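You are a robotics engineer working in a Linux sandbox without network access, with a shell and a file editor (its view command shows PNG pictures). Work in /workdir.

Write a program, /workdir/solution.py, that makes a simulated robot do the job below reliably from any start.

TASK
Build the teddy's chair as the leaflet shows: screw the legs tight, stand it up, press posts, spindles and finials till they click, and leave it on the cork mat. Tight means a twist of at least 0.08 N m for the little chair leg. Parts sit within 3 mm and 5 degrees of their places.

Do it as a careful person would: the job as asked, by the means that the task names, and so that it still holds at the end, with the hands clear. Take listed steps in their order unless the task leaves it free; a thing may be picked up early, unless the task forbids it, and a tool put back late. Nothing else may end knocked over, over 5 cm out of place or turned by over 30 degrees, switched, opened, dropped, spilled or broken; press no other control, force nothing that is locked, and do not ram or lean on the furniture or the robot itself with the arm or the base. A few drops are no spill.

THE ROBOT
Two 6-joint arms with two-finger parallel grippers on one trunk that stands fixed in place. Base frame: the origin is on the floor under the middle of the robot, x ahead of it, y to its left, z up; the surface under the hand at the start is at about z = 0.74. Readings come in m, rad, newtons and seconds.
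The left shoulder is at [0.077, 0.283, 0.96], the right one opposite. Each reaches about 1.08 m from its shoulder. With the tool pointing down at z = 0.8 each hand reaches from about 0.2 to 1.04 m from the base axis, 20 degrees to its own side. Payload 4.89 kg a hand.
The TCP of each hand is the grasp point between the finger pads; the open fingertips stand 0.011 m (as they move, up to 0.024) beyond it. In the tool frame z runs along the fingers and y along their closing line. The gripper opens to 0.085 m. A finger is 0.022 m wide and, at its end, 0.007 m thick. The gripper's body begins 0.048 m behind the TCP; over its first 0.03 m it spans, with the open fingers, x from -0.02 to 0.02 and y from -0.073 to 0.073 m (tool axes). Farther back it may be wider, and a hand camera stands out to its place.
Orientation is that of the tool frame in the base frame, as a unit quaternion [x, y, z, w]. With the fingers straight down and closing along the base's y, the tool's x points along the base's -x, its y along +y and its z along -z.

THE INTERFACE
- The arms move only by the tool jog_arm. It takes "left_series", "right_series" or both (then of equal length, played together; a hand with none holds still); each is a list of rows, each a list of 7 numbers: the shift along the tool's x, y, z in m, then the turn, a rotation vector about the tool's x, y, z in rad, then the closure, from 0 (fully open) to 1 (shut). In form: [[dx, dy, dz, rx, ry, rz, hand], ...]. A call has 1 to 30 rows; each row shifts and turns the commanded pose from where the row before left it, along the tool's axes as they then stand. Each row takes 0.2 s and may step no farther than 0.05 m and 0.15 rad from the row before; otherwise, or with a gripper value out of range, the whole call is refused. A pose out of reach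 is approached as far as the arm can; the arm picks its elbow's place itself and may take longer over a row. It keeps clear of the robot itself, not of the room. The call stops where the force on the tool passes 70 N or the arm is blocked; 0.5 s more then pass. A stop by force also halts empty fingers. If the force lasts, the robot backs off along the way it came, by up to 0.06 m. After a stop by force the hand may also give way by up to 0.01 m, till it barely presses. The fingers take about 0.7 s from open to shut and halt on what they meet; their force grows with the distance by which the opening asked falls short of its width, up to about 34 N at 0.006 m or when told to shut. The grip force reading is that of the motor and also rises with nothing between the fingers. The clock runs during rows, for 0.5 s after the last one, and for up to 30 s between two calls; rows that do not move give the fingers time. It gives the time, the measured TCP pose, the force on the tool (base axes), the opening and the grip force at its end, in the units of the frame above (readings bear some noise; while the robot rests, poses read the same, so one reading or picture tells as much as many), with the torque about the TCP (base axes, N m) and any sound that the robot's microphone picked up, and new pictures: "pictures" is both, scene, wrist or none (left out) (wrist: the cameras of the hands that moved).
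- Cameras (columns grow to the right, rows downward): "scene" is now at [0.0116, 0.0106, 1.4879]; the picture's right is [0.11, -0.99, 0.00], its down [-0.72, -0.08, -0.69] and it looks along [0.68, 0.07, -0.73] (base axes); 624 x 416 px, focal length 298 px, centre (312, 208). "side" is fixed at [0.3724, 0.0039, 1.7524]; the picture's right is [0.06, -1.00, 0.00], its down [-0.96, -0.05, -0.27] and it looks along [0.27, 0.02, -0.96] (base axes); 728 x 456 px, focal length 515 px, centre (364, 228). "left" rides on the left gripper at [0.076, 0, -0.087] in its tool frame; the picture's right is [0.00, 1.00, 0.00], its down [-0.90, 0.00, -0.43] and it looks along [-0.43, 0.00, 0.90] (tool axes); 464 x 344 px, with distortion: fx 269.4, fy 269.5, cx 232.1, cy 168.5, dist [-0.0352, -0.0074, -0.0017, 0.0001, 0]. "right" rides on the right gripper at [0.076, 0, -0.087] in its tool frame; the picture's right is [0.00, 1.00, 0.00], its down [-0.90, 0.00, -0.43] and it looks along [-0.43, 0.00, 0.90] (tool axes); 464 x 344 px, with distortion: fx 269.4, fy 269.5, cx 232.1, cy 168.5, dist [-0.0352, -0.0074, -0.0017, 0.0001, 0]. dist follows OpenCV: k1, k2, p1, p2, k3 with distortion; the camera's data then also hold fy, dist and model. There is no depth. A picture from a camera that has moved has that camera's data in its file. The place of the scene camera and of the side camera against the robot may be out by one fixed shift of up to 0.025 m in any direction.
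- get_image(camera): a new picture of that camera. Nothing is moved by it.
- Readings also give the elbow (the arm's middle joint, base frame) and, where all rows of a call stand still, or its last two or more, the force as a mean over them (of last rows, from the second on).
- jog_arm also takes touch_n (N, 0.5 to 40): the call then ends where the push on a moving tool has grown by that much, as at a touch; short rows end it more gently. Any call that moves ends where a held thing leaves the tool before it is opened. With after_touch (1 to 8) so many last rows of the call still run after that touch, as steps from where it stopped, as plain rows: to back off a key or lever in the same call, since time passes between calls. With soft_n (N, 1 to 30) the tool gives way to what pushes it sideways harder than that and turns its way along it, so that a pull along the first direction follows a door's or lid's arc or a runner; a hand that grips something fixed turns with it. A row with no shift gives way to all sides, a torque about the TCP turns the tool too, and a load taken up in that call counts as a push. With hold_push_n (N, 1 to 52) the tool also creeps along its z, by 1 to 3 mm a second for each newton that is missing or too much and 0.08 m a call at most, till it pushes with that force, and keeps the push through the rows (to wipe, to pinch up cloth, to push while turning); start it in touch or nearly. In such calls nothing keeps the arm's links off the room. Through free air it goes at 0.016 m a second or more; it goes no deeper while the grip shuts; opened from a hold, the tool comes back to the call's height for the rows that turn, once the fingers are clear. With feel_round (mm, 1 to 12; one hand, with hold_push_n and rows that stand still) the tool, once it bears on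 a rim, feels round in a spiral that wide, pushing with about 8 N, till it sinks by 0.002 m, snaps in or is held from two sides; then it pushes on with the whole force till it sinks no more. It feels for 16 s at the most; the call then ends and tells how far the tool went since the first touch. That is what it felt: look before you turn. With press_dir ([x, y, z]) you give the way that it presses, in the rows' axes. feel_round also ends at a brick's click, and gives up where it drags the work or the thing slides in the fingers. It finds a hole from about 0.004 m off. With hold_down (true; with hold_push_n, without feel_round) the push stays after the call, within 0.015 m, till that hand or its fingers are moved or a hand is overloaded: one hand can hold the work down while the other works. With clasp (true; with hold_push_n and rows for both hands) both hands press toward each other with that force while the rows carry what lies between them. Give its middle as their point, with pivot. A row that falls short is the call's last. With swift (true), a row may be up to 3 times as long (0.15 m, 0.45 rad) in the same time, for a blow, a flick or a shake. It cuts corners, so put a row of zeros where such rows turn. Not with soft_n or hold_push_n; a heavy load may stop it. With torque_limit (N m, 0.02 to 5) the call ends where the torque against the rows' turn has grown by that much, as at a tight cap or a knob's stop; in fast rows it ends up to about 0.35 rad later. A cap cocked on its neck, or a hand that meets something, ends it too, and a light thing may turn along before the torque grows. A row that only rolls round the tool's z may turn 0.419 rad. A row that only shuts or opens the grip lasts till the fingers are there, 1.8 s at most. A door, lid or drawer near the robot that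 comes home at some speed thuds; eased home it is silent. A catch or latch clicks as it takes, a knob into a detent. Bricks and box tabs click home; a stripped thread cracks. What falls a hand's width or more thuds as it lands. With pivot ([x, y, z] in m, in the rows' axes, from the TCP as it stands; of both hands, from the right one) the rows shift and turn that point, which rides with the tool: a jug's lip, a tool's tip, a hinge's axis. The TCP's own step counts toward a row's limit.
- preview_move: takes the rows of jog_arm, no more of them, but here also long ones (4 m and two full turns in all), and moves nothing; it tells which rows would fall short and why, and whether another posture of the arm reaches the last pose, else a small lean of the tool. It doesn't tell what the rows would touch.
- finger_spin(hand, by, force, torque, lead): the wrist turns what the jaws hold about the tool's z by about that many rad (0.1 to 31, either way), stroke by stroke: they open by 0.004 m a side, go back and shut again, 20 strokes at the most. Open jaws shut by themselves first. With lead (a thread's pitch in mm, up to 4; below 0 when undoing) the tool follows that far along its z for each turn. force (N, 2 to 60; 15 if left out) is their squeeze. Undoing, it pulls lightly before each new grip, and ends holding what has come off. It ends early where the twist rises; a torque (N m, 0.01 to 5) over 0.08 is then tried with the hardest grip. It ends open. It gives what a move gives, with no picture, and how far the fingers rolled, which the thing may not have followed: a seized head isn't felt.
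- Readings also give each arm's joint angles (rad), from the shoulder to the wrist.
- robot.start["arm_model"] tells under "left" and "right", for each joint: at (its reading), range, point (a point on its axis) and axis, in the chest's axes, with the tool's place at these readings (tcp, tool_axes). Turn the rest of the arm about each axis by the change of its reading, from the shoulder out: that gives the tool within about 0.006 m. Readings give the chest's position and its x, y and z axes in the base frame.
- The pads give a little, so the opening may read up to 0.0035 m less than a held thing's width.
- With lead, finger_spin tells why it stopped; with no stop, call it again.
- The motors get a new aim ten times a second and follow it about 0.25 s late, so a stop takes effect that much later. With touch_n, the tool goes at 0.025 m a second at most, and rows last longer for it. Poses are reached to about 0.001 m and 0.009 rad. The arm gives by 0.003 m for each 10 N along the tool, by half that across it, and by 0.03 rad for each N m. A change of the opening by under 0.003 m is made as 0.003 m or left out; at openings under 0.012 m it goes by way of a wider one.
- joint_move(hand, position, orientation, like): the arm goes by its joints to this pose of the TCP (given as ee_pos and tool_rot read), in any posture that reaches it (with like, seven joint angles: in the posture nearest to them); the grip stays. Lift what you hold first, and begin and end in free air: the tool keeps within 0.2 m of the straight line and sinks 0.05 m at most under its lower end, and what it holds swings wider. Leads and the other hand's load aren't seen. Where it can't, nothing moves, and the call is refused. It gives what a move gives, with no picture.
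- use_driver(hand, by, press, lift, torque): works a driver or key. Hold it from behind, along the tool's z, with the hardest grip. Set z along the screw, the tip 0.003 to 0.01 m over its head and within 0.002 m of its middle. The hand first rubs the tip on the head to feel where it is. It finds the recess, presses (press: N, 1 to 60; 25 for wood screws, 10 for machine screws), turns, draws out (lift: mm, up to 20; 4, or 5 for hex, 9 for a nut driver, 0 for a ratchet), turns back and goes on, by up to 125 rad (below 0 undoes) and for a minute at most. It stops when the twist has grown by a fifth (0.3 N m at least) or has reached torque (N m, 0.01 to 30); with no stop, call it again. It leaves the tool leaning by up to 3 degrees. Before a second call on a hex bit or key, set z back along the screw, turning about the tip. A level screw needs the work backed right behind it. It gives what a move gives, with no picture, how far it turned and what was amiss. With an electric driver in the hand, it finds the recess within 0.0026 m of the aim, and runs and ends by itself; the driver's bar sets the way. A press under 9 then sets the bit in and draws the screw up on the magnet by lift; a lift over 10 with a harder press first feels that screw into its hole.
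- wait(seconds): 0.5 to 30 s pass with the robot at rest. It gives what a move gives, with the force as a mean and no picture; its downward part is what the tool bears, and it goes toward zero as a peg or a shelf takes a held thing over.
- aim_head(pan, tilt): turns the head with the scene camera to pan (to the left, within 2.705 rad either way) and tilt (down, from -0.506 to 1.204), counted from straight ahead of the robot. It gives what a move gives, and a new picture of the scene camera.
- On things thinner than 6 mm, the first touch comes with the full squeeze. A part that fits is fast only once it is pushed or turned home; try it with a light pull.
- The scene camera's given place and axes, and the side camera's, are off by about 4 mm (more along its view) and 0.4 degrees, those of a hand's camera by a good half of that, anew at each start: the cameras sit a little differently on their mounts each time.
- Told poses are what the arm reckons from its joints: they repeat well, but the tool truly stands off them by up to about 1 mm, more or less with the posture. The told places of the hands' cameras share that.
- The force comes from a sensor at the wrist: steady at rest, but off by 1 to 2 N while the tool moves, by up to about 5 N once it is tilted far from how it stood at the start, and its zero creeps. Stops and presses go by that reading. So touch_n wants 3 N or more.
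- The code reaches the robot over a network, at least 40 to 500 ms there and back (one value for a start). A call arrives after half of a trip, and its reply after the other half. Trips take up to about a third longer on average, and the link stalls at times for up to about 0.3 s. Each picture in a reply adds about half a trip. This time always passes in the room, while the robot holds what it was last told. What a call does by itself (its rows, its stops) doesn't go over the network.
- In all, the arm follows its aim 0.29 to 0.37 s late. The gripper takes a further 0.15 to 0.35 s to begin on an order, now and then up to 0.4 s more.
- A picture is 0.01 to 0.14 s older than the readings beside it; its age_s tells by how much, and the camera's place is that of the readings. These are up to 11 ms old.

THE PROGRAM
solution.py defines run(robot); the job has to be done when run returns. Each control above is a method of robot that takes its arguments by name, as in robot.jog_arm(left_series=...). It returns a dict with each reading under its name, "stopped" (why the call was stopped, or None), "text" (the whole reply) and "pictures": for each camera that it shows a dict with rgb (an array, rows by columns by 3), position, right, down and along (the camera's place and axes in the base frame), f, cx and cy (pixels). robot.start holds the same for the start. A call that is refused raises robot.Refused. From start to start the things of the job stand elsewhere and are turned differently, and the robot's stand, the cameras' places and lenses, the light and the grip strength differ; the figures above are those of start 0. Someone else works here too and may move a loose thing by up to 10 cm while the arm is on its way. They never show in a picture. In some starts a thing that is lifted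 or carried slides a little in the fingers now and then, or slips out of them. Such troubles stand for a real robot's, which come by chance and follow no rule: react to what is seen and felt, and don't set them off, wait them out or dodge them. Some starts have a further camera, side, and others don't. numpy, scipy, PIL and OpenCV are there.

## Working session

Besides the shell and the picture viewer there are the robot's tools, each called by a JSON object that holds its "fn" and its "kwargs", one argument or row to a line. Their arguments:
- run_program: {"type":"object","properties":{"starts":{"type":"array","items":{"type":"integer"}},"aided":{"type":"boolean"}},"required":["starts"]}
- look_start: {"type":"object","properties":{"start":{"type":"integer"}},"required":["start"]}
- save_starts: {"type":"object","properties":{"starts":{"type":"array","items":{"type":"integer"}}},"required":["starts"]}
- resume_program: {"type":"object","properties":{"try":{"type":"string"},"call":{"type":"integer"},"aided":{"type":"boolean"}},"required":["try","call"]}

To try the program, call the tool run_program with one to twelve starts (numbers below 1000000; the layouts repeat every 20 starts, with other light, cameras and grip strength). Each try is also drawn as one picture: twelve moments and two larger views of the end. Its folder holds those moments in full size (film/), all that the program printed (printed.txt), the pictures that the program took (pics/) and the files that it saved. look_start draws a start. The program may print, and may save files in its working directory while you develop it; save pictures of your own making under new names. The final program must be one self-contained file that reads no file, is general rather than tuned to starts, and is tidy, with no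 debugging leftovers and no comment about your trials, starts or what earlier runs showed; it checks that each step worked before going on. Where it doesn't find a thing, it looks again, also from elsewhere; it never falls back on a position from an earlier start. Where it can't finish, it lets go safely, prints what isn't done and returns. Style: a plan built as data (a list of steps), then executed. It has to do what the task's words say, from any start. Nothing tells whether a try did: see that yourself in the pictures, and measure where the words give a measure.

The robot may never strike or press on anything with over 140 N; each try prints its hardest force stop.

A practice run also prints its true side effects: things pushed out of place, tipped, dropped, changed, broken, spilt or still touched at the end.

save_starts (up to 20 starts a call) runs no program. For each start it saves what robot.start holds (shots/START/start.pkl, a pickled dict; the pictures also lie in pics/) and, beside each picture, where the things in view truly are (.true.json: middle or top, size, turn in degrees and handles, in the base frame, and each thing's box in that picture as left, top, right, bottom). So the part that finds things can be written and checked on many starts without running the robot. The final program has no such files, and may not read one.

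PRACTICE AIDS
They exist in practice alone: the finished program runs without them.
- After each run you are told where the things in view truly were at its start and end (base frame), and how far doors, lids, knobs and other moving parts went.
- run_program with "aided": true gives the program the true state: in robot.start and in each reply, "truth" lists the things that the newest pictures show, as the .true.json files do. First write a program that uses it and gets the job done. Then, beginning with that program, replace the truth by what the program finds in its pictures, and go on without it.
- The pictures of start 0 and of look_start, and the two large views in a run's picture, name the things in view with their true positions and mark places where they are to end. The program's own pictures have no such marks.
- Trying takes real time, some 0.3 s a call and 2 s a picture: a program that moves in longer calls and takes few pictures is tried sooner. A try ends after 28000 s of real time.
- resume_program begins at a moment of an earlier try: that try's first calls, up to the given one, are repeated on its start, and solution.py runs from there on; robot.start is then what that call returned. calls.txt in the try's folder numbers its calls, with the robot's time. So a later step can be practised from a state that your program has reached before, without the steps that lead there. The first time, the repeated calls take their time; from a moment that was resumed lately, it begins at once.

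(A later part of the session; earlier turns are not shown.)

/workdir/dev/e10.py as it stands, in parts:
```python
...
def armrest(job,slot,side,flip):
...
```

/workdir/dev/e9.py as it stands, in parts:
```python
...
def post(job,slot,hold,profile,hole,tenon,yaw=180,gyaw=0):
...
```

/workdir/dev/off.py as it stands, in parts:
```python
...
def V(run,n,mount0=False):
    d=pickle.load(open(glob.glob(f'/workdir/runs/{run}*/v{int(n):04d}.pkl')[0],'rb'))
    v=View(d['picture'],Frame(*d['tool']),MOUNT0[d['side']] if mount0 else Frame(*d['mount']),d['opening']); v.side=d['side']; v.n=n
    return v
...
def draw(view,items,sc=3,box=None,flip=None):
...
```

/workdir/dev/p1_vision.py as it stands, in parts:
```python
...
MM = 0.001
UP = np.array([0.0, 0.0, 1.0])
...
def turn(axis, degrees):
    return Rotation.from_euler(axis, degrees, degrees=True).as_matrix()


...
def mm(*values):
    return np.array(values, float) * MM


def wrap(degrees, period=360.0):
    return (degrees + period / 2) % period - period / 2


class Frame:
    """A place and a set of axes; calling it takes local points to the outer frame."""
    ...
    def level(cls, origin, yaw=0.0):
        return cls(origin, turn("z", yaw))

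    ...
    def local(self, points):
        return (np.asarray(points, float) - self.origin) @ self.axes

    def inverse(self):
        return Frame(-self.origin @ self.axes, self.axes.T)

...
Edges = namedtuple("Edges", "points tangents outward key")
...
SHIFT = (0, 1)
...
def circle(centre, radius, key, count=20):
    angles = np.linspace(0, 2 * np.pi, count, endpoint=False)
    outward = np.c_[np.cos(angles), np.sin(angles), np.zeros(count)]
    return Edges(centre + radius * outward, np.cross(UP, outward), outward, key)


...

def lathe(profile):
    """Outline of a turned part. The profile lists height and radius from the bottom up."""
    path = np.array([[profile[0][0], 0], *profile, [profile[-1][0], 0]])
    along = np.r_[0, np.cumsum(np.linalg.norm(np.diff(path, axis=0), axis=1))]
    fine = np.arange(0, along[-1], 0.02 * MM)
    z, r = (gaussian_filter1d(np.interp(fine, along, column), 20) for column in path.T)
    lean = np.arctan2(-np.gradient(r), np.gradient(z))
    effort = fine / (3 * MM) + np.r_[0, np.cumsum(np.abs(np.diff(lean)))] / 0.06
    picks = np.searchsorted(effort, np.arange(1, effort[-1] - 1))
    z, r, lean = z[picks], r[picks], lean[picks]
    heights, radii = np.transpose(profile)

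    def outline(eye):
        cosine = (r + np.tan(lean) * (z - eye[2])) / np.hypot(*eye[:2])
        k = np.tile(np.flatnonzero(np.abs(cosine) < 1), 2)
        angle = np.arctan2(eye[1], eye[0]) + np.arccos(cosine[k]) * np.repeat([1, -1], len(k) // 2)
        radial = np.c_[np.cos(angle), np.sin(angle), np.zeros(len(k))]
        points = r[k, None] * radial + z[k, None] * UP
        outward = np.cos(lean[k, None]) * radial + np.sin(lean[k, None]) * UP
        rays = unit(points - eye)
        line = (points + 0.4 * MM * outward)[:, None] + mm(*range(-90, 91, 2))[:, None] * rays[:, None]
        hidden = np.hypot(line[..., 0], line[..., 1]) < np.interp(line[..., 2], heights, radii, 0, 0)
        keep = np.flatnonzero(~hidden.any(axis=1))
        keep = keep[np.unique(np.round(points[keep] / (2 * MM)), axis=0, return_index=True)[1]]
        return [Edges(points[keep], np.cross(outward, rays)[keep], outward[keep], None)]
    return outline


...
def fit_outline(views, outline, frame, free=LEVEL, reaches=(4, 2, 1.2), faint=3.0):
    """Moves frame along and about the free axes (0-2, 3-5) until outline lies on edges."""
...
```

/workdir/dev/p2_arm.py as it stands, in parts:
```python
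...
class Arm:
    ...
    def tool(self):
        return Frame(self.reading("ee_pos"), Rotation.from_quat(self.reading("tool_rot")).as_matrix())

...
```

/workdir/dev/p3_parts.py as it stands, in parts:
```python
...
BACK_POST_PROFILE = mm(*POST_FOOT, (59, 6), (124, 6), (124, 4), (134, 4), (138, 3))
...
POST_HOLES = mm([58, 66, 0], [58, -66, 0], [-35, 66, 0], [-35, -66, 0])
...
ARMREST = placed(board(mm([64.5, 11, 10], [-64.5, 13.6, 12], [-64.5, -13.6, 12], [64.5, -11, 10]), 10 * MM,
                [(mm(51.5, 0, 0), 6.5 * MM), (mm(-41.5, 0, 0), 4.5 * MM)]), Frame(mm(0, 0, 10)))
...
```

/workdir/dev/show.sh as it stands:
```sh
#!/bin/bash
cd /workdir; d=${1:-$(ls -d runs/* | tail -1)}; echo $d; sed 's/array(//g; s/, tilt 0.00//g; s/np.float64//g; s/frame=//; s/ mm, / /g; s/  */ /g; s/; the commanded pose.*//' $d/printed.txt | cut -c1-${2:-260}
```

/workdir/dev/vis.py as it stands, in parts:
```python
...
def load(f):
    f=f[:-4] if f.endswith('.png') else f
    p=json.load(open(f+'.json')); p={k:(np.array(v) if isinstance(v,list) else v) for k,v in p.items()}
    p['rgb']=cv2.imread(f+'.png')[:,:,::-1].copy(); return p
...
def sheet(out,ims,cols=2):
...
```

{"fn": "resume_program", "kwargs": {
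  "try": "013_start0",
  "call": 520
}}

```text
start 0: the program ran to its end; ended at 954 s after 101 calls; force stops 0; side effects: wc stump1 is still touched; picture: runs/015_start0/film.png
truly, at the start (base frame, m): cork mat top [0.718, 0.102, 0.744], turned -110.0 degrees; little chair seat middle [0.718, 0.102, 0.753], turned 70.0 degrees; armrest middle [0.729, 0.32, 0.773], turned -90.0 degrees; armrest middle [0.64, 0.408, 0.773], turned 0.0 degrees; top rail middle [0.58, -0.255, 0.777], turned -90.0 degrees; little chair leg middle [0.769, 0.443, 0.818], turned -90.0 degrees; little chair leg middle [0.769, 0.378, 0.818], turned -90.0 degrees; little chair leg middle [0.704, 0.443, 0.818], turned -90.0 degrees; little chair leg middle [0.704, 0.378, 0.818], turned -90.0 degrees; back post middle [0.76, -0.195, 0.824], turned -90.0 degrees; back post middle [0.76, -0.315, 0.824], turned -90.0 degrees; short arm post middle [0.645, -0.195, 0.789], turned -90.0 degrees; short arm post middle [0.645, -0.315, 0.789], turned -90.0 degrees; back spindle middle [0.703, -0.195, 0.821], turned -90.0 degrees; back spindle middle [0.73, -0.255, 0.821], turned -90.0 degrees; back spindle middle [0.703, -0.315, 0.821], turned -90.0 degrees
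truly, at the end (base frame, m): cork mat top [0.724, 0.104, 0.744], turned -110.0 degrees; little chair seat middle [0.674, 0.07, 0.878], turned 73.0 degrees; armrest middle [0.729, 0.32, 0.773], turned -90.0 degrees; armrest middle [0.64, 0.408, 0.773], turned 0.0 degrees; top rail middle [0.58, -0.255, 0.777], turned -90.0 degrees; little chair leg middle [0.648, 0.128, 0.811], turned -111.0 degrees; little chair leg middle [0.619, 0.037, 0.811], turned -108.0 degrees; little chair leg middle [0.728, 0.103, 0.811], turned -124.0 degrees; little chair leg middle [0.699, 0.011, 0.811], turned -109.0 degrees; back post middle [0.638, 0.15, 0.951], turned -107.0 degrees; back post middle [0.599, 0.024, 0.951], turned -107.0 degrees; short arm post middle [0.727, 0.122, 0.916], turned 164.0 degrees; short arm post middle [0.687, -0.004, 0.916], turned -18.0 degrees; back spindle middle [0.703, -0.195, 0.821], turned -90.0 degrees; back spindle middle [0.73, -0.255, 0.821], turned -90.0 degrees; back spindle middle [0.703, -0.315, 0.821], turned -90.0 degrees
 -0.61] [-0.02 -0.11  0.  ]
ysoft 1.2 [ 620.7  301.5 1080.5] [ 0.14  1.84 -0.61] [-0.02 -0.11  0.  ]
ysoft 1.0 [ 620.7  301.5 1080.5] [ 0.14  1.84 -0.61] [-0.02 -0.11  0.  ]
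ysoft 0.8 [ 620.7  300.5 1080.7] [-0.15  0.88 -0.8 ] [-0.02 -0.11  0.  ]
ysoft 0.6 [ 620.7  300.5 1080.7] [-0.15  0.88 -0.8 ] [-0.02 -0.11  0.  ]
ysoft 0.4 [ 620.7  300.5 1080.7] [-0.15  0.88 -0.8 ] [-0.02 -0.11  0.  ]
ysoft 0.2 [ 620.7  300.5 1080.7] [-0.15  0.88 -0.8 ] [-0.02 -0.11  0.  ]
ysoft 0.0 [ 620.7  300.5 1080.7] [-0.15  0.88 -0.8 ] [-0.02 -0.11  0.  ]
rolljump 0.15 [ 620.1  300.4 1081.1] [ 0.39  0.61 -1.2 ] [-0.02 -0.11  0.  ]
rolljump 0.3 [ 620.2  299.5 1080.5] [ 0.04 -0.22 -0.6 ] [-0.02 -0.11  0.  ]
rolljump 0.45 [ 619.9  299.5 1080.2] [ 0.32 -0.31 -0.3 ] [-0.02 -0.11  0.47]
rolljump 0.6 [ 620.1  299.5 1080.5] [ 0.13 -0.25 -0.6 ] [-0.02 -0.11  0.47]
rolljump 0.75 [ 619.9  299.5 1080.6] [ 0.32 -0.31 -0.7 ] [-0.02 -0.11  0.47]
rolljump 0.9 [ 620.6  299.7 1080.4] [-0.29  0.09 -0.5 ] [-0.02 -0.11  1.04]
rolljump 1.05 [ 620.3  299.8 1080.7] [ 0.03  0.09 -0.8 ] [-0.02 -0.11  1.04]
rolljump 1.2 [ 620.4  299.9 1080.5] [-0.04  0.22 -0.6 ] [-0.02 -0.11  1.04]
rolljump 1.05 [ 620.3  300.  1080.3] [ 0.09  0.29 -0.4 ] [-0.02 -0.11  1.04]
rolljump 0.9 [ 620.4  300.1 1080.2] [ 0.02  0.41 -0.3 ] [-0.02 -0.11  1.04]
rolljump 0.75 [ 620.7  300.2 1080.6] [-0.24  0.59 -0.7 ] [-0.02 -0.11  1.04]
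rolljump 0.6 [ 620.8  300.6 1081. ] [-0.22  1.   -1.1 ] [-0.02 -0.11  0.45]
rolljump 0.45 [ 619.8  300.3 1079.9] [ 0.65  0.43 -0.  ] [-0.02 -0.11  0.45]
rolljump 0.3 [ 620.1  300.4 1080. ] [ 0.39  0.61 -0.1 ] [-0.02 -0.11  0.45]
rolljump 0.15 [ 620.4  300.6 1080.7] [ 0.17  0.89 -0.8 ] [-0.02 -0.11  0.  ]
rolljump -0.0 [ 619.9  300.6 1080.3] [ 0.64  0.74 -0.4 ] [-0.02 -0.11  0.  ]
joint [ 620.3  299.7 1079.9] [ 620.3  299.9 1080.4] [ 0.06  0.19 -0.5 ] [-0.02 -0.11  0.  ]
joint [ 620.5  299.7 1079.9] [ 620.3  299.9 1080.4] [ 0.06  0.19 -0.5 ] [-0.02 -0.11  0.  ]
joint [ 620.7  299.7 1079.9] [ 620.3  299.9 1080.4] [ 0.06  0.19 -0.5 ] [-0.02 -0.11  0.  ]
joint [ 620.9  299.7 1079.9] [ 620.3  299.9 1080.4] [ 0.06  0.19 -0.5 ] [-0.02 -0.11  0.  ]
joint [ 621.1  299.7 1079.9] [ 620.3  299.9 1080.4] [ 0.06  0.19 -0.5 ] [-0.02 -0.11  0.  ]
joint [ 621.3  299.7 1079.9] [ 620.3  299.9 1080.4] [ 0.06  0.19 -0.5 ] [-0.02 -0.11  0.  ]
joint [ 621.5  299.7 1079.9] [ 620.9  299.6 1079.6] [-0.6   0.08  0.3 ] [-0.02 -0.11  0.  ]
joint [ 621.7  299.7 1079.9] [ 620.9  299.6 1079.6] [-0.6   0.08  0.3 ] [-0.02 -0.11  0.  ]
```

```bash
cd /workdir; bash dev/show.sh
```

```text
runs/015_start0
#521 t=821.0 [ 620.3 299.7 1079.9] yaw -16.91, tilt 179.77
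x 0.2 [ 620. 299.7 1080.2] [ 0.29 -0.09 -0.3 ] [-0.02 -0.11 0. ]
x 0.4 [ 620. 299.7 1080.2] [ 0.29 -0.09 -0.3 ] [-0.02 -0.11 0. ]
x 0.6 [ 619.4 299.8 1080.4] [ 0.89 -0.17 -0.5 ] [-0.02 -0.11 0. ]
x 0.8 [ 619.4 299.8 1080.4] [ 0.89 -0.17 -0.5 ] [-0.02 -0.11 0. ]
x 1.0 [ 619.4 299.8 1080.4] [ 0.89 -0.17 -0.5 ] [-0.02 -0.11 0. ]
x 1.2 [ 619.1 300.6 1080.7] [ 1.41 0.51 -0.8 ] [-0.02 -0.11 0. ]
x 1.4 [ 619.1 300.6 1080.7] [ 1.41 0.51 -0.8 ] [-0.02 -0.11 0. ]
x 1.6 [ 619.1 300.6 1080.7] [ 1.41 0.51 -0.8 ] [-0.02 -0.11 0. ]
x 1.8 [ 619.1 300.6 1080.7] [ 1.41 0.51 -0.8 ] [-0.02 -0.11 0. ]
x 2.0 [ 618.7 300.6 1080.7] [ 1.79 0.39 -0.8 ] [-0.02 -0.11 0. ]
x 2.2 [ 618.1 300.6 1080.1] [ 2.37 0.22 -0.2 ] [-0.02 -0.11 0. ]
x 2.4 [ 618.1 300.7 1080. ] [ 2.4 0.32 -0.1 ] [-0.02 -0.11 0. ]
x 2.2 [ 618.1 300.6 1080.1] [ 2.37 0.22 -0.2 ] [-0.02 -0.11 0. ]
x 2.0 [ 618.1 300.6 1080.1] [ 2.37 0.22 -0.2 ] [-0.02 -0.11 0. ]
x 1.8 [ 618.1 300.6 1080.1] [ 2.37 0.22 -0.2 ] [-0.02 -0.11 0. ]
x 1.6 [ 618.8 301. 1080.3] [ 1.81 0.81 -0.4 ] [-0.02 -0.11 0. ]
x 1.4 [ 618.8 301. 1080.4] [ 1.81 0.81 -0.5 ] [-0.02 -0.11 0. ]
x 1.2 [ 618.8 300.9 1080.4] [ 1.78 0.71 -0.5 ] [-0.02 -0.11 0. ]
x 1.0 [ 619.8 299.7 1080.8] [ 0.48 -0.15 -0.9 ] [-0.02 -0.11 0. ]
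x 0.8 [ 619.8 299.8 1080.8] [ 0.51 -0.05 -0.9 ] [-0.02 -0.11 0. ]
x 0.6 [ 619.8 299.8 1080.8] [ 0.51 -0.05 -0.9 ] [-0.02 -0.11 0. ]
x 0.4 [ 619.8 299.8 1080.8] [ 0.51 -0.05 -0.9 ] [-0.02 -0.11 0. ]
x 0.2 [ 619.8 299.8 1080.8] [ 0.51 -0.05 -0.9 ] [-0.02 -0.11 0. ]
x 0.0 [ 620.1 300. 1080.8] [ 0.28 0.23 -0.9 ] [-0.02 -0.11 0. ]
xjump 0.2 [ 619.9 299.9 1080.4] [ 0.44 0.07 -0.5 ] [-0.02 -0.11 0. ]
xjump 0.4 [ 619.8 299.9 1080.2] [ 0.54 0.04 -0.3 ] [-0.02 -0.11 0. ]
xjump 0.6 [ 619.8 300. 1080.7] [ 0.57 0.14 -0.8 ] [-0.02 -0.11 0. ]
xjump 0.8 [ 619.6 300. 1080.2] [ 0.76 0.08 -0.3 ] [-0.02 -0.11 0. ]
xjump 1.0 [ 619.5 300.1 1080.5] [ 0.88 0.15 -0.6 ] [-0.02 -0.11 0. ]
xjump 1.2 [ 619.2 300.3 1080.4] [ 1.23 0.25 -0.5 ] [-0.02 -0.11 0. ]
xjump 1.4 [ 619. 300.3 1080.2] [ 1.42 0.19 -0.3 ] [-0.02 -0.11 0. ]
xjump 1.6 [ 619. 300.3 1080.5] [ 1.42 0.19 -0.6 ] [-0.02 -0.11 0. ]
xjump 1.8 [ 618.7 300.3 1080.1] [ 1.71 0.11 -0.2 ] [-0.02 -0.11 0. ]
xjump 2.0 [ 619. 300.4 1080.5] [ 1.45 0.29 -0.6 ] [-0.02 -0.11 0. ]
xjump 1.8 [ 618.8 300.5 1080.2] [ 1.67 0.33 -0.3 ] [-0.02 -0.11 0. ]
xjump 1.6 [ 618.5 300.4 1080.1] [ 1.93 0.15 -0.2 ] [-0.02 -0.11 0. ]
xjump 1.4 [ 618.8 300.5 1080.3] [ 1.67 0.33 -0.4 ] [-0.02 -0.11 0. ]
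xjump 1.2 [ 619.1 300.7 1081.1] [ 1.44 0.6 -1.2 ] [-0.02 -0.11 0. ]
xjump 1.0 [ 619. 300.7 1080.8] [ 1.53 0.58 -0.9 ] [-0.02 -0.11 0. ]
xjump 0.8 [ 619.2 300.8 1080.8] [ 1.37 0.73 -0.9 ] [-0.02 -0.11 0. ]
xjump 0.6 [ 619.5 300.9 1080.9] [ 1.11 0.91 -1. ] [-0.02 -0.11 0. ]
xjump 0.4 [ 620.3 300.1 1080.6] [ 0.12 0.38 -0.7 ] [-0.02 -0.11 0. ]
xjump 0.2 [ 620. 300.3 1080.5] [ 0.46 0.48 -0.6 ] [-0.02 -0.11 0. ]
xjump 0.0 [ 620.7 300.5 1080.5] [-0.15 0.88 -0.6 ] [-0.02 -0.11 0. ]
ytouch 0.2 [ 620.6 300.5 1080.6] [-0.05 0.85 -0.7 ] [-0.02 -0.11 0. ]
ytouch 0.4 [ 620.6 300.5 1080.6] [-0.05 0.85 -0.7 ] [-0.02 -0.11 0. ]
ytouch 0.6 [ 620.6 300.5 1080.6] [-0.05 0.85 -0.7 ] [-0.02 -0.11 0. ]
ytouch 0.8 [ 620.6 300.5 1080.6] [-0.05 0.85 -0.7 ] [-0.02 -0.11 0. ]
ytouch 1.0 [ 620.6 300.5 1080.6] [-0.05 0.85 -0.7 ] [-0.02 -0.11 0. ]
ytouch 1.2 [ 621. 301.5 1080.6] [-0.15 1.92 -0.71] [-0.02 -0.11 0. ]
ytouch 1.4 [ 621. 301.5 1080.6] [-0.15 1.92 -0.71] [-0.02 -0.11 0. ]
ytouch 1.6 [ 621. 301.5 1080.6] [-0.15 1.92 -0.71] [-0.02 -0.11 0. ]
ytouch 1.4 [ 621. 301.5 1080.6] [-0.15 1.92 -0.71] [-0.02 -0.11 0. ]
ytouch 1.2 [ 621. 301.5 1080.6] [-0.15 1.92 -0.71] [-0.02 -0.11 0. ]
ytouch 1.0 [ 621. 301.5 1080.6] [-0.15 1.92 -0.71] [-0.02 -0.11 0. ]
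ytouch 0.8 [ 621. 301.5 1080.6] [-0.15 1.92 -0.71] [-0.02 -0.11 0. ]
ytouch 0.6 [ 620.3 300.5 1080.1] [ 0.23 0.76 -0.2 ] [-0.02 -0.11 0. ]
ytouch 0.4 [ 620.3 300.5 1080.2] [ 0.23 0.76 -0.3 ] [-0.02 -0.11 0. ]
ytouch 0.2 [ 620.3 300.5 1080.1] [ 0.23 0.76 -0.2 ] [-0.02 -0.11 0. ]
ytouch 0.0 [ 620.3 300.5 1080.2] [ 0.23 0.76 -0.3 ] [-0.02 -0.11 0. ]
ysoft 0.2 [ 620.3 300.5 1080.1] [ 0.23 0.76 -0.2 ] [-0.02 -0.11 0. ]
ysoft 0.4 [ 620.3 300.5 1080.1] [ 0.23 0.76 -0.2 ] [-0.02 -0.11 0. ]
ysoft 0.6 [ 620.3 300.5 1080.1] [ 0.23 0.76 -0.2 ] [-0.02 -0.11 0. ]
ysoft 0.8 [ 620.3 300.5 1080.1] [ 0.23 0.76 -0.2 ] [-0.02 -0.11 0. ]
ysoft 1.0 [ 620.3 300.5 1080.2] [ 0.23 0.76 -0.3 ] [-0.02 -0.11 0. ]
ysoft 1.2 [ 620.7 301.5 1080.4] [ 0.14 1.84 -0.51] [-0.02 -0.11 0. ]
ysoft 1.4 [ 620.7 301.5 1080.5] [ 0.14 1.84 -0.61] [-0.02 -0.11 0. ]
ysoft 1.6 [ 620.7 301.5 1080.5] [ 0.14 1.84 -0.61] [-0.02 -0.11 0. ]
ysoft 1.4 [ 620.7 301.5 1080.5] [ 0.14 1.84 -0.61] [-0.02 -0.11 0. ]
ysoft 1.2 [ 620.7 301.5 1080.5] [ 0.14 1.84 -0.61] [-0.02 -0.11 0. ]
ysoft 1.0 [ 620.7 301.5 1080.5] [ 0.14 1.84 -0.61] [-0.02 -0.11 0. ]
ysoft 0.8 [ 620.7 300.5 1080.7] [-0.15 0.88 -0.8 ] [-0.02 -0.11 0. ]
ysoft 0.6 [ 620.7 300.5 1080.7] [-0.15 0.88 -0.8 ] [-0.02 -0.11 0. ]
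ysoft 0.4 [ 620.7 300.5 1080.7] [-0.15 0.88 -0.8 ] [-0.02 -0.11 0. ]
ysoft 0.2 [ 620.7 300.5 1080.7] [-0.15 0.88 -0.8 ] [-0.02 -0.11 0. ]
ysoft 0.0 [ 620.7 300.5 1080.7] [-0.15 0.88 -0.8 ] [-0.02 -0.11 0. ]
rolljump 0.15 [ 620.1 300.4 1081.1] [ 0.39 0.61 -1.2 ] [-0.02 -0.11 0. ]
rolljump 0.3 [ 620.2 299.5 1080.5] [ 0.04 -0.22 -0.6 ] [-0.02 -0.11 0. ]
rolljump 0.45 [ 619.9 299.5 1080.2] [ 0.32 -0.31 -0.3 ] [-0.02 -0.11 0.47]
rolljump 0.6 [ 620.1 299.5 1080.5] [ 0.13 -0.25 -0.6 ] [-0.02 -0.11 0.47]
rolljump 0.75 [ 619.9 299.5 1080.6] [ 0.32 -0.31 -0.7 ] [-0.02 -0.11 0.47]
rolljump 0.9 [ 620.6 299.7 1080.4] [-0.29 0.09 -0.5 ] [-0.02 -0.11 1.04]
rolljump 1.05 [ 620.3 299.8 1080.7] [ 0.03 0.09 -0.8 ] [-0.02 -0.11 1.04]
rolljump 1.2 [ 620.4 299.9 1080.5] [-0.04 0.22 -0.6 ] [-0.02 -0.11 1.04]
rolljump 1.05 [ 620.3 300. 1080.3] [ 0.09 0.29 -0.4 ] [-0.02 -0.11 1.04]
rolljump 0.9 [ 620.4 300.1 1080.2] [ 0.02 0.41 -0.3 ] [-0.02 -0.11 1.04]
rolljump 0.75 [ 620.7 300.2 1080.6] [-0.24 0.59 -0.7 ] [-0.02 -0.11 1.04]
rolljump 0.6 [ 620.8 300.6 1081. ] [-0.22 1. -1.1 ] [-0.02 -0.11 0.45]
rolljump 0.45 [ 619.8 300.3 1079.9] [ 0.65 0.43 -0. ] [-0.02 -0.11 0.45]
rolljump 0.3 [ 620.1 300.4 1080. ] [ 0.39 0.61 -0.1 ] [-0.02 -0.11 0.45]
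rolljump 0.15 [ 620.4 300.6 1080.7] [ 0.17 0.89 -0.8 ] [-0.02 -0.11 0. ]
rolljump -0.0 [ 619.9 300.6 1080.3] [ 0.64 0.74 -0.4 ] [-0.02 -0.11 0. ]
joint [ 620.3 299.7 1079.9] [ 620.3 299.9 1080.4] [ 0.06 0.19 -0.5 ] [-0.02 -0.11 0. ]
joint [ 620.5 299.7 1079.9] [ 620.3 299.9 1080.4] [ 0.06 0.19 -0.5 ] [-0.02 -0.11 0. ]
joint [ 620.7 299.7 1079.9] [ 620.3 299.9 1080.4] [ 0.06 0.19 -0.5 ] [-0.02 -0.11 0. ]
joint [ 620.9 299.7 1079.9] [ 620.3 299.9 1080.4] [ 0.06 0.19 -0.5 ] [-0.02 -0.11 0. ]
joint [ 621.1 299.7 1079.9] [ 620.3 299.9 1080.4] [ 0.06 0.19 -0.5 ] [-0.02 -0.11 0. ]
joint [ 621.3 299.7 1079.9] [ 620.3 299.9 1080.4] [ 0.06 0.19 -0.5 ] [-0.02 -0.11 0. ]
joint [ 621.5 299.7 1079.9] [ 620.9 299.6 1079.6] [-0.6 0.08 0.3 ] [-0.02 -0.11 0. ]
joint [ 621.7 299.7 1079.9] [ 620.9 299.6 1079.6] [-0.6 0.08 0.3 ] [-0.02 -0.11 0. ]
```

```bash
cd /workdir && cat > tmp/t.py <<'EOF'
exec(open('/workdir/dev/off.py').read())
ims=[]
for n in (528,530,533,535,537,548):
    v=V('014',n)
    im=np.clip(v.rgb[::-1,::-1,::-1],0,255).astype(np.uint8)
    im=cv2.resize(im[180:300,180:280],None,fx=5,fy=5,interpolation=cv2.INTER_CUBIC); ims.append(im)
v=V('014',556); im=np.clip(v.rgb[::-1,::-1,::-1],0,255).astype(np.uint8)
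ims.append(cv2.resize(im[100:300,150:317],(500,600),interpolation=cv2.INTER_CUBIC))
v=V('014',548); im=np.clip(v.rgb[::-1,::-1,::-1],0,255).astype(np.uint8)
ims.append(cv2.resize(im[200:320,0:100],(500,600),interpolation=cv2.INTER_CUBIC))
sheet('tmp/a.png',ims,4)
import json
for s in range(20):
    t=json.load(open(glob.glob(f'shots/{s}/pics/*scene.true.json')[0]))
    t=t if isinstance(t,list) else t.get('things',t)
    arm=[(np.array(x['centre']),x['yaw']) for x in t if x['name']=='armrest']
    out=[]
    for c,y in arm:
        b=np.degrees(np.arctan2(c[1]-.42,c[0]-.06)+np.arcsin(.127/np.hypot(c[1]-.42,c[0]-.06)))
        out.append((c[:2].tolist(),y,round(wrap(y+270-b))))
    print(s,out)
EOF
python3 tmp/t.py
```

```text
0 [([0.729, 0.32], -90.0, 178), ([0.64, 0.408], 0.0, -101)]
1 [([0.765, 0.148], -95.0, -174), ([0.683, 0.244], -5.0, -91)]
2 [([0.692, 0.119], -92.0, -167), ([0.605, 0.211], -2.0, -84)]
3 [([0.759, 0.291], -64.0, -154), ([0.64, 0.33], 26.0, -68)]
4 [([0.759, 0.193], -85.0, -167), ([0.661, 0.272], 5.0, -83)]
5 [([0.769, 0.294], -74.0, -164), ([0.659, 0.354], 16.0, -80)]
6 [([0.739, 0.224], -92.0, -176), ([0.653, 0.316], -2.0, -94)]
7 [([0.802, 0.271], -94.0, 178), ([0.718, 0.365], -4.0, -100)]
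8 [([0.778, 0.192], -98.0, 180), ([0.7, 0.292], -8.0, -98)]
9 [([0.801, 0.18], -78.0, -159), ([0.695, 0.247], 12.0, -74)]
10 [([0.825, 0.232], -83.0, -168), ([0.724, 0.308], 7.0, -84)]
11 [([0.751, 0.299], -80.0, -170), ([0.647, 0.37], 10.0, -88)]
12 [([0.754, 0.288], -69.0, -159), ([0.639, 0.339], 21.0, -74)]
13 [([0.792, 0.262], -102.0, 170), ([0.722, 0.367], -12.0, -108)]
14 [([0.747, 0.238], -72.0, -157), ([0.634, 0.293], 18.0, -72)]
15 [([0.69, 0.224], -99.0, 177), ([0.615, 0.325], -9.0, -102)]
16 [([0.728, 0.207], -100.0, 177), ([0.655, 0.31], -10.0, -102)]
17 [([0.733, 0.177], -98.0, -178), ([0.657, 0.277], -8.0, -96)]
18 [([0.748, 0.217], -120.0, 156), ([0.715, 0.339], -30.0, -124)]
19 [([0.746, 0.311], -99.0, 169), ([0.67, 0.412], -9.0, -110)]
```

View /workdir/tmp/a.png

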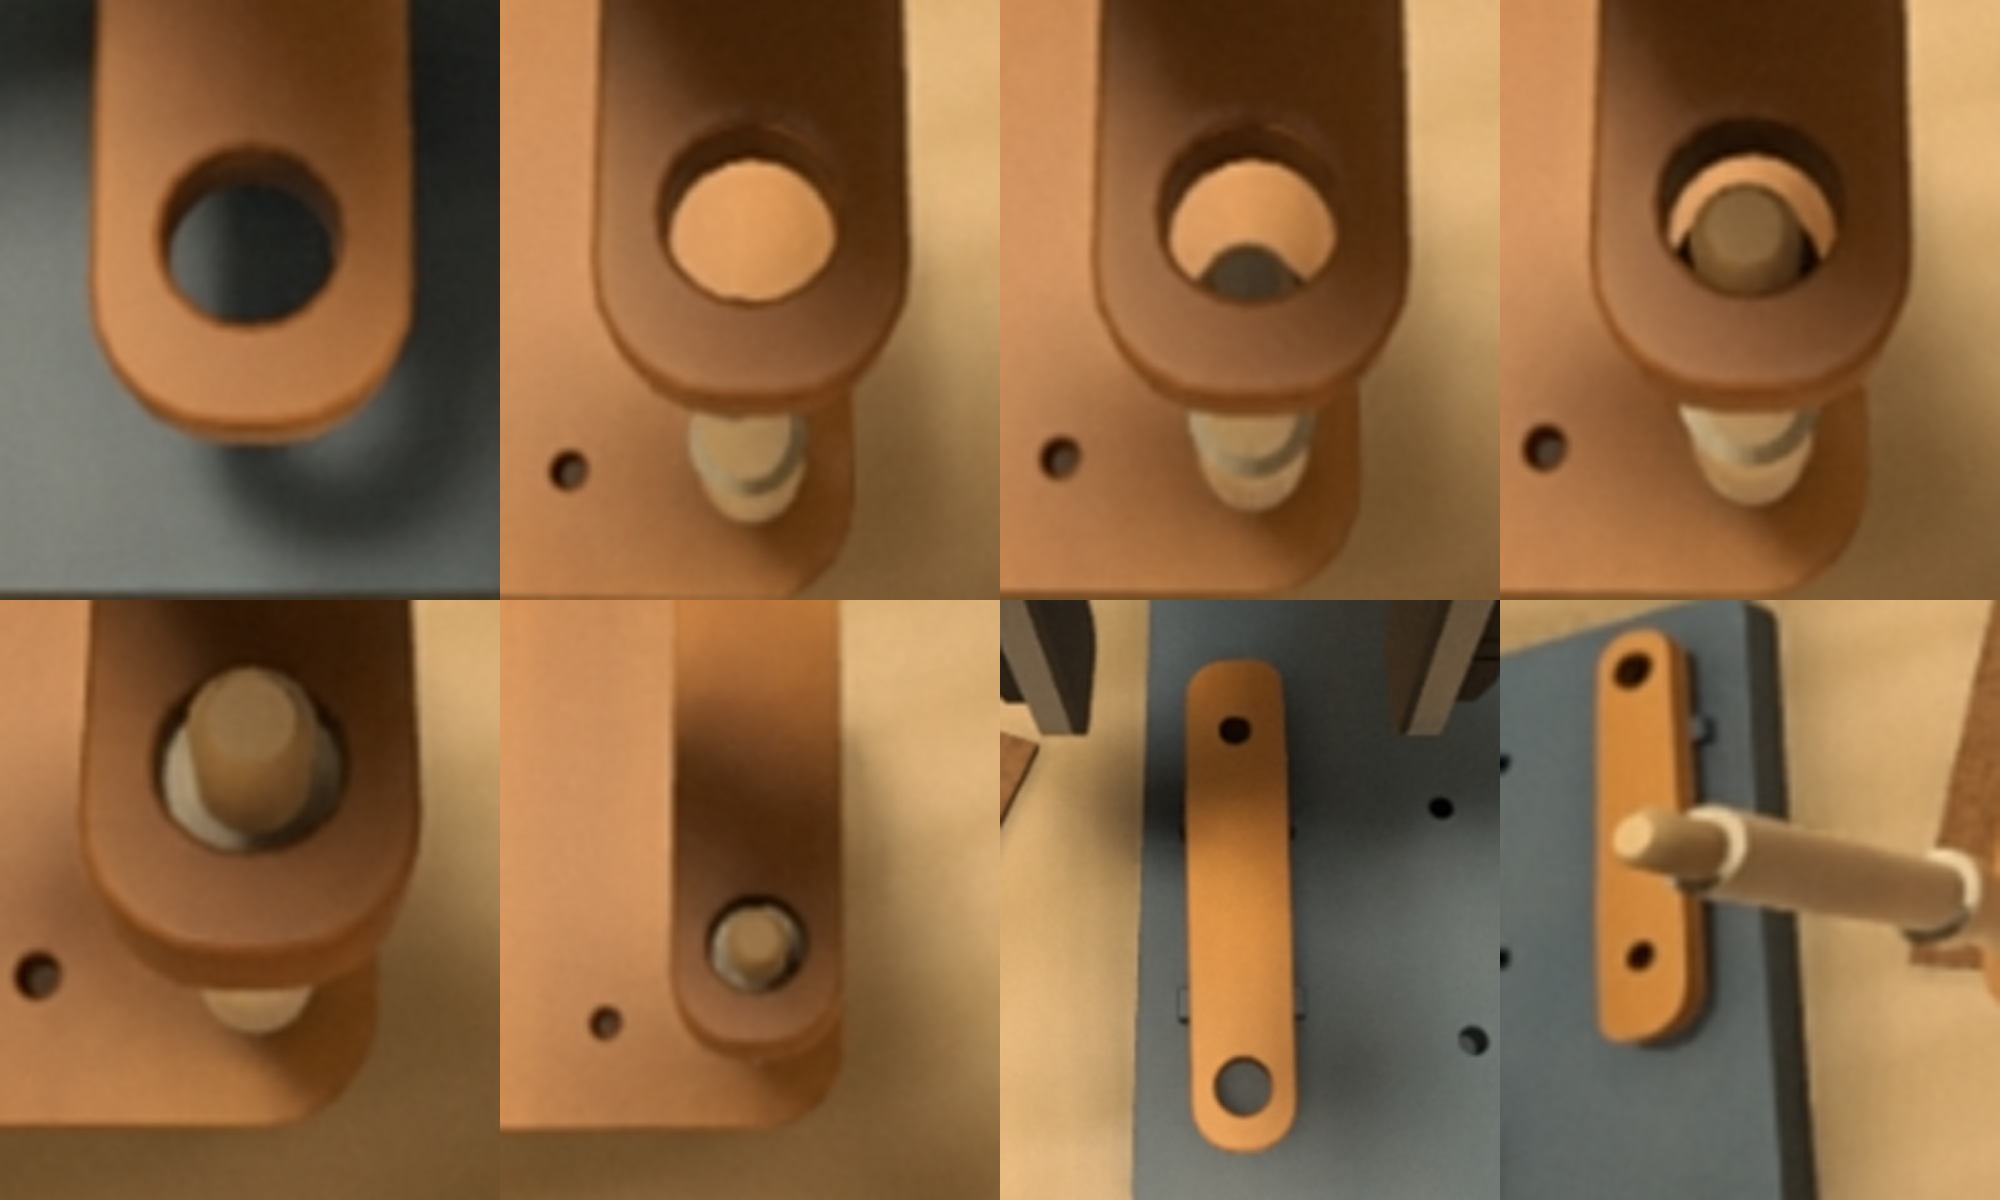

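```bash
cd /workdir && cat >> dev/p3_parts.py <<'EOF'

BIG_HOLE = mm(51.5, 0, 0)


def only(edges, keep):
    return Edges(*(column[keep] for column in edges[:3]), edges.key)


def through_hole(eye, points, heights, margin):
    """Whether rays from eye to points, in the armrest's frame, pass its big hole at these heights."""
    rays = points - eye
    gaps = [np.linalg.norm((eye + rays * (z - eye[2]) / rays[:, 2:] - BIG_HOLE)[:, :2], axis=1) for z in heights]
    return np.max(gaps, axis=0) < 6.5 * MM - margin


def hole_outline(eye):
    upper, lower = (circle(BIG_HOLE + UP * z, 6.5 * MM, None, 40) for z in mm(10, 0))
    return [only(upper, ~through_hole(eye, upper.points, mm(0), 0.3 * MM) * False + through_hole(eye, upper.points, mm(0), 0.3 * MM)),
            only(lower, through_hole(eye, lower.points, mm(10), 0.3 * MM))]


def peg_outline(armrest):
    """The top of a back post as seen through the hole of an armrest at this place in the post's frame."""
    def outline(eye):
        edges = lathe(BACK_POST_PROFILE[-5:], 0.5 * MM)(eye)[0]
        return [only(edges, through_hole(armrest.local(eye), armrest.local(edges.points), mm(0, 10), 0.9 * MM))]
    return outline
EOF
python3 - <<'EOF'
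import re
p='/workdir/dev/p1_vision.py'; s=open(p).read()
s=s.replace("def lathe(profile):","def lathe(profile, spacing=2 * MM):").replace("np.round(points[keep] / (2 * MM))","np.round(points[keep] / spacing)")
s=s.replace("effort = fine / (3 * MM) + np.r_[0, np.cumsum(np.abs(np.diff(lean)))] / 0.06","effort = (fine / (1.5 * spacing) + np.r_[0, np.cumsum(np.abs(np.diff(lean)))] * 0.033 / spacing)")
open(p,'w').write(s)
p='/workdir/dev/p3_parts.py'; s=open(p).read()
s=s.replace("~through_hole(eye, upper.points, mm(0), 0.3 * MM) * False + ","")
open(p,'w').write(s)
EOF
cat > tmp/t.py <<'EOF'
exec(open('/workdir/dev/off.py').read())
seat=Frame.level(mm(674,70.5,887),162.67); post=seat@Frame(POST_HOLES[0])
ims=[]
held=Frame(mm(-1.7,0,19.3),turn("x",180))
for n in (528,530,533,535,537):
    v=V('014',n)
    f=fit_outline([v],ARMREST,v.tool@held,(0,1,4,5),reaches=(3,1.5,1))
    h=v.tool.inverse()@f.frame
    f6=fit_outline([v],ARMREST,f.frame,(0,1,2,4,5),reaches=(1.5,1)); h6=v.tool.inverse()@f6.frame
    g=fit_outline([v],hole_outline,f.frame,SHIFT,reaches=(1.5,1,.8))
    rv=lambda h:np.degrees(Rotation.from_matrix(held.axes.T@h.axes).as_rotvec())
    print(n,h.origin/MM,rv(h),f.shares,'|',h6.origin/MM,rv(h6),f6.spread*[1e3,1e3,1e3,57,57],'| hole',v.tool.local(f.frame(BIG_HOLE))/MM,v.tool.local(g.frame(BIG_HOLE))/MM,g.shares)
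    items=[(ARMREST,f.frame),(hole_outline,g.frame,(255,255,0))]
    if n in(533,535):
        o=peg_outline(post.inverse()@g.frame)
        p=fit_outline([v],o,post,SHIFT,reaches=(1.5,1,.8)); print('  peg',post.local(p.frame.origin)/MM,p.share,p.spread/MM,'hole-peg',p.frame.local(g.frame(BIG_HOLE))/MM)
        items.append((o,p.frame,(255,0,255)))
    im=draw(v,items,5); ims.append(im[0:1500,850:1450])
sheet('tmp/a.png',[cv2.resize(i,None,fx=.66,fy=.66,interpolation=cv2.INTER_AREA) for i in ims],5)
EOF
python3 tmp/t.py
```

```text
528 [-0.26 -0.12 19.3 ] [ 0.   -0.4  -0.11] [0.51 0.17 0.95 1.  ] | [ 0.62 -0.18 17.8 ] [-0.   -1.7  -0.02] [0.35 0.11 0.58 0.5  0.14] | hole [51.24 -0.03 18.94] [51.23 -0.07 18.94] [0.62 0.95]
530 [-1.69  0.07 19.3 ] [ 0.   -0.08 -0.39] [0.55 0.83 0.45 1.  ] | [-0.09 -0.15 16.85] [-0.01 -1.95 -0.08] [0.47 0.1  0.72 0.59 0.13] | hole [49.81  0.42 19.23] [49.22 -0.11 19.23] [1. 1.]
533 [-1.81  0.05 19.3 ] [ 0.   -0.23 -0.38] [0.57 0.5  0.7  1.  ] | [-0.49 -0.16 17.15] [-0.01 -2.03 -0.1 ] [0.46 0.1  0.7  0.57 0.13] | hole [49.69  0.39 19.09] [49.15 -0.09 19.1 ] [0.46 1.  ]
  peg [-0.6  -0.19  0.  ] 1.0 [0.21 0.21] hole-peg [ -1.78   0.42 143.68]
535 [-2.04 -0.02 19.3 ] [ 0.   -1.64 -0.23] [0.66 0.67 0.45 1.  ] | [-0.32 -0.18 16.81] [-0.   -3.37 -0.08] [0.47 0.1  0.65 0.51 0.13] | hole [49.44  0.18 17.83] [49.01 -0.09 17.85] [0. 1.]
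  peg [-0.71 -0.16  0.  ] 0.8857142857142857 [0.22 0.12] hole-peg [ -2.04   0.42 126.33]
537 [-2.2  -0.45 19.25] [-0.   -6.9   0.29] [0.65 0.62 0.4  1.  ] | [-0.7  -0.19 16.51] [ 0.02 -9.   -0.05] [0.48 0.1  0.56 0.42 0.13] | hole [48.93 -0.71 13.06] [49.03 -0.42 13.05] [0.92 0.  ]
```

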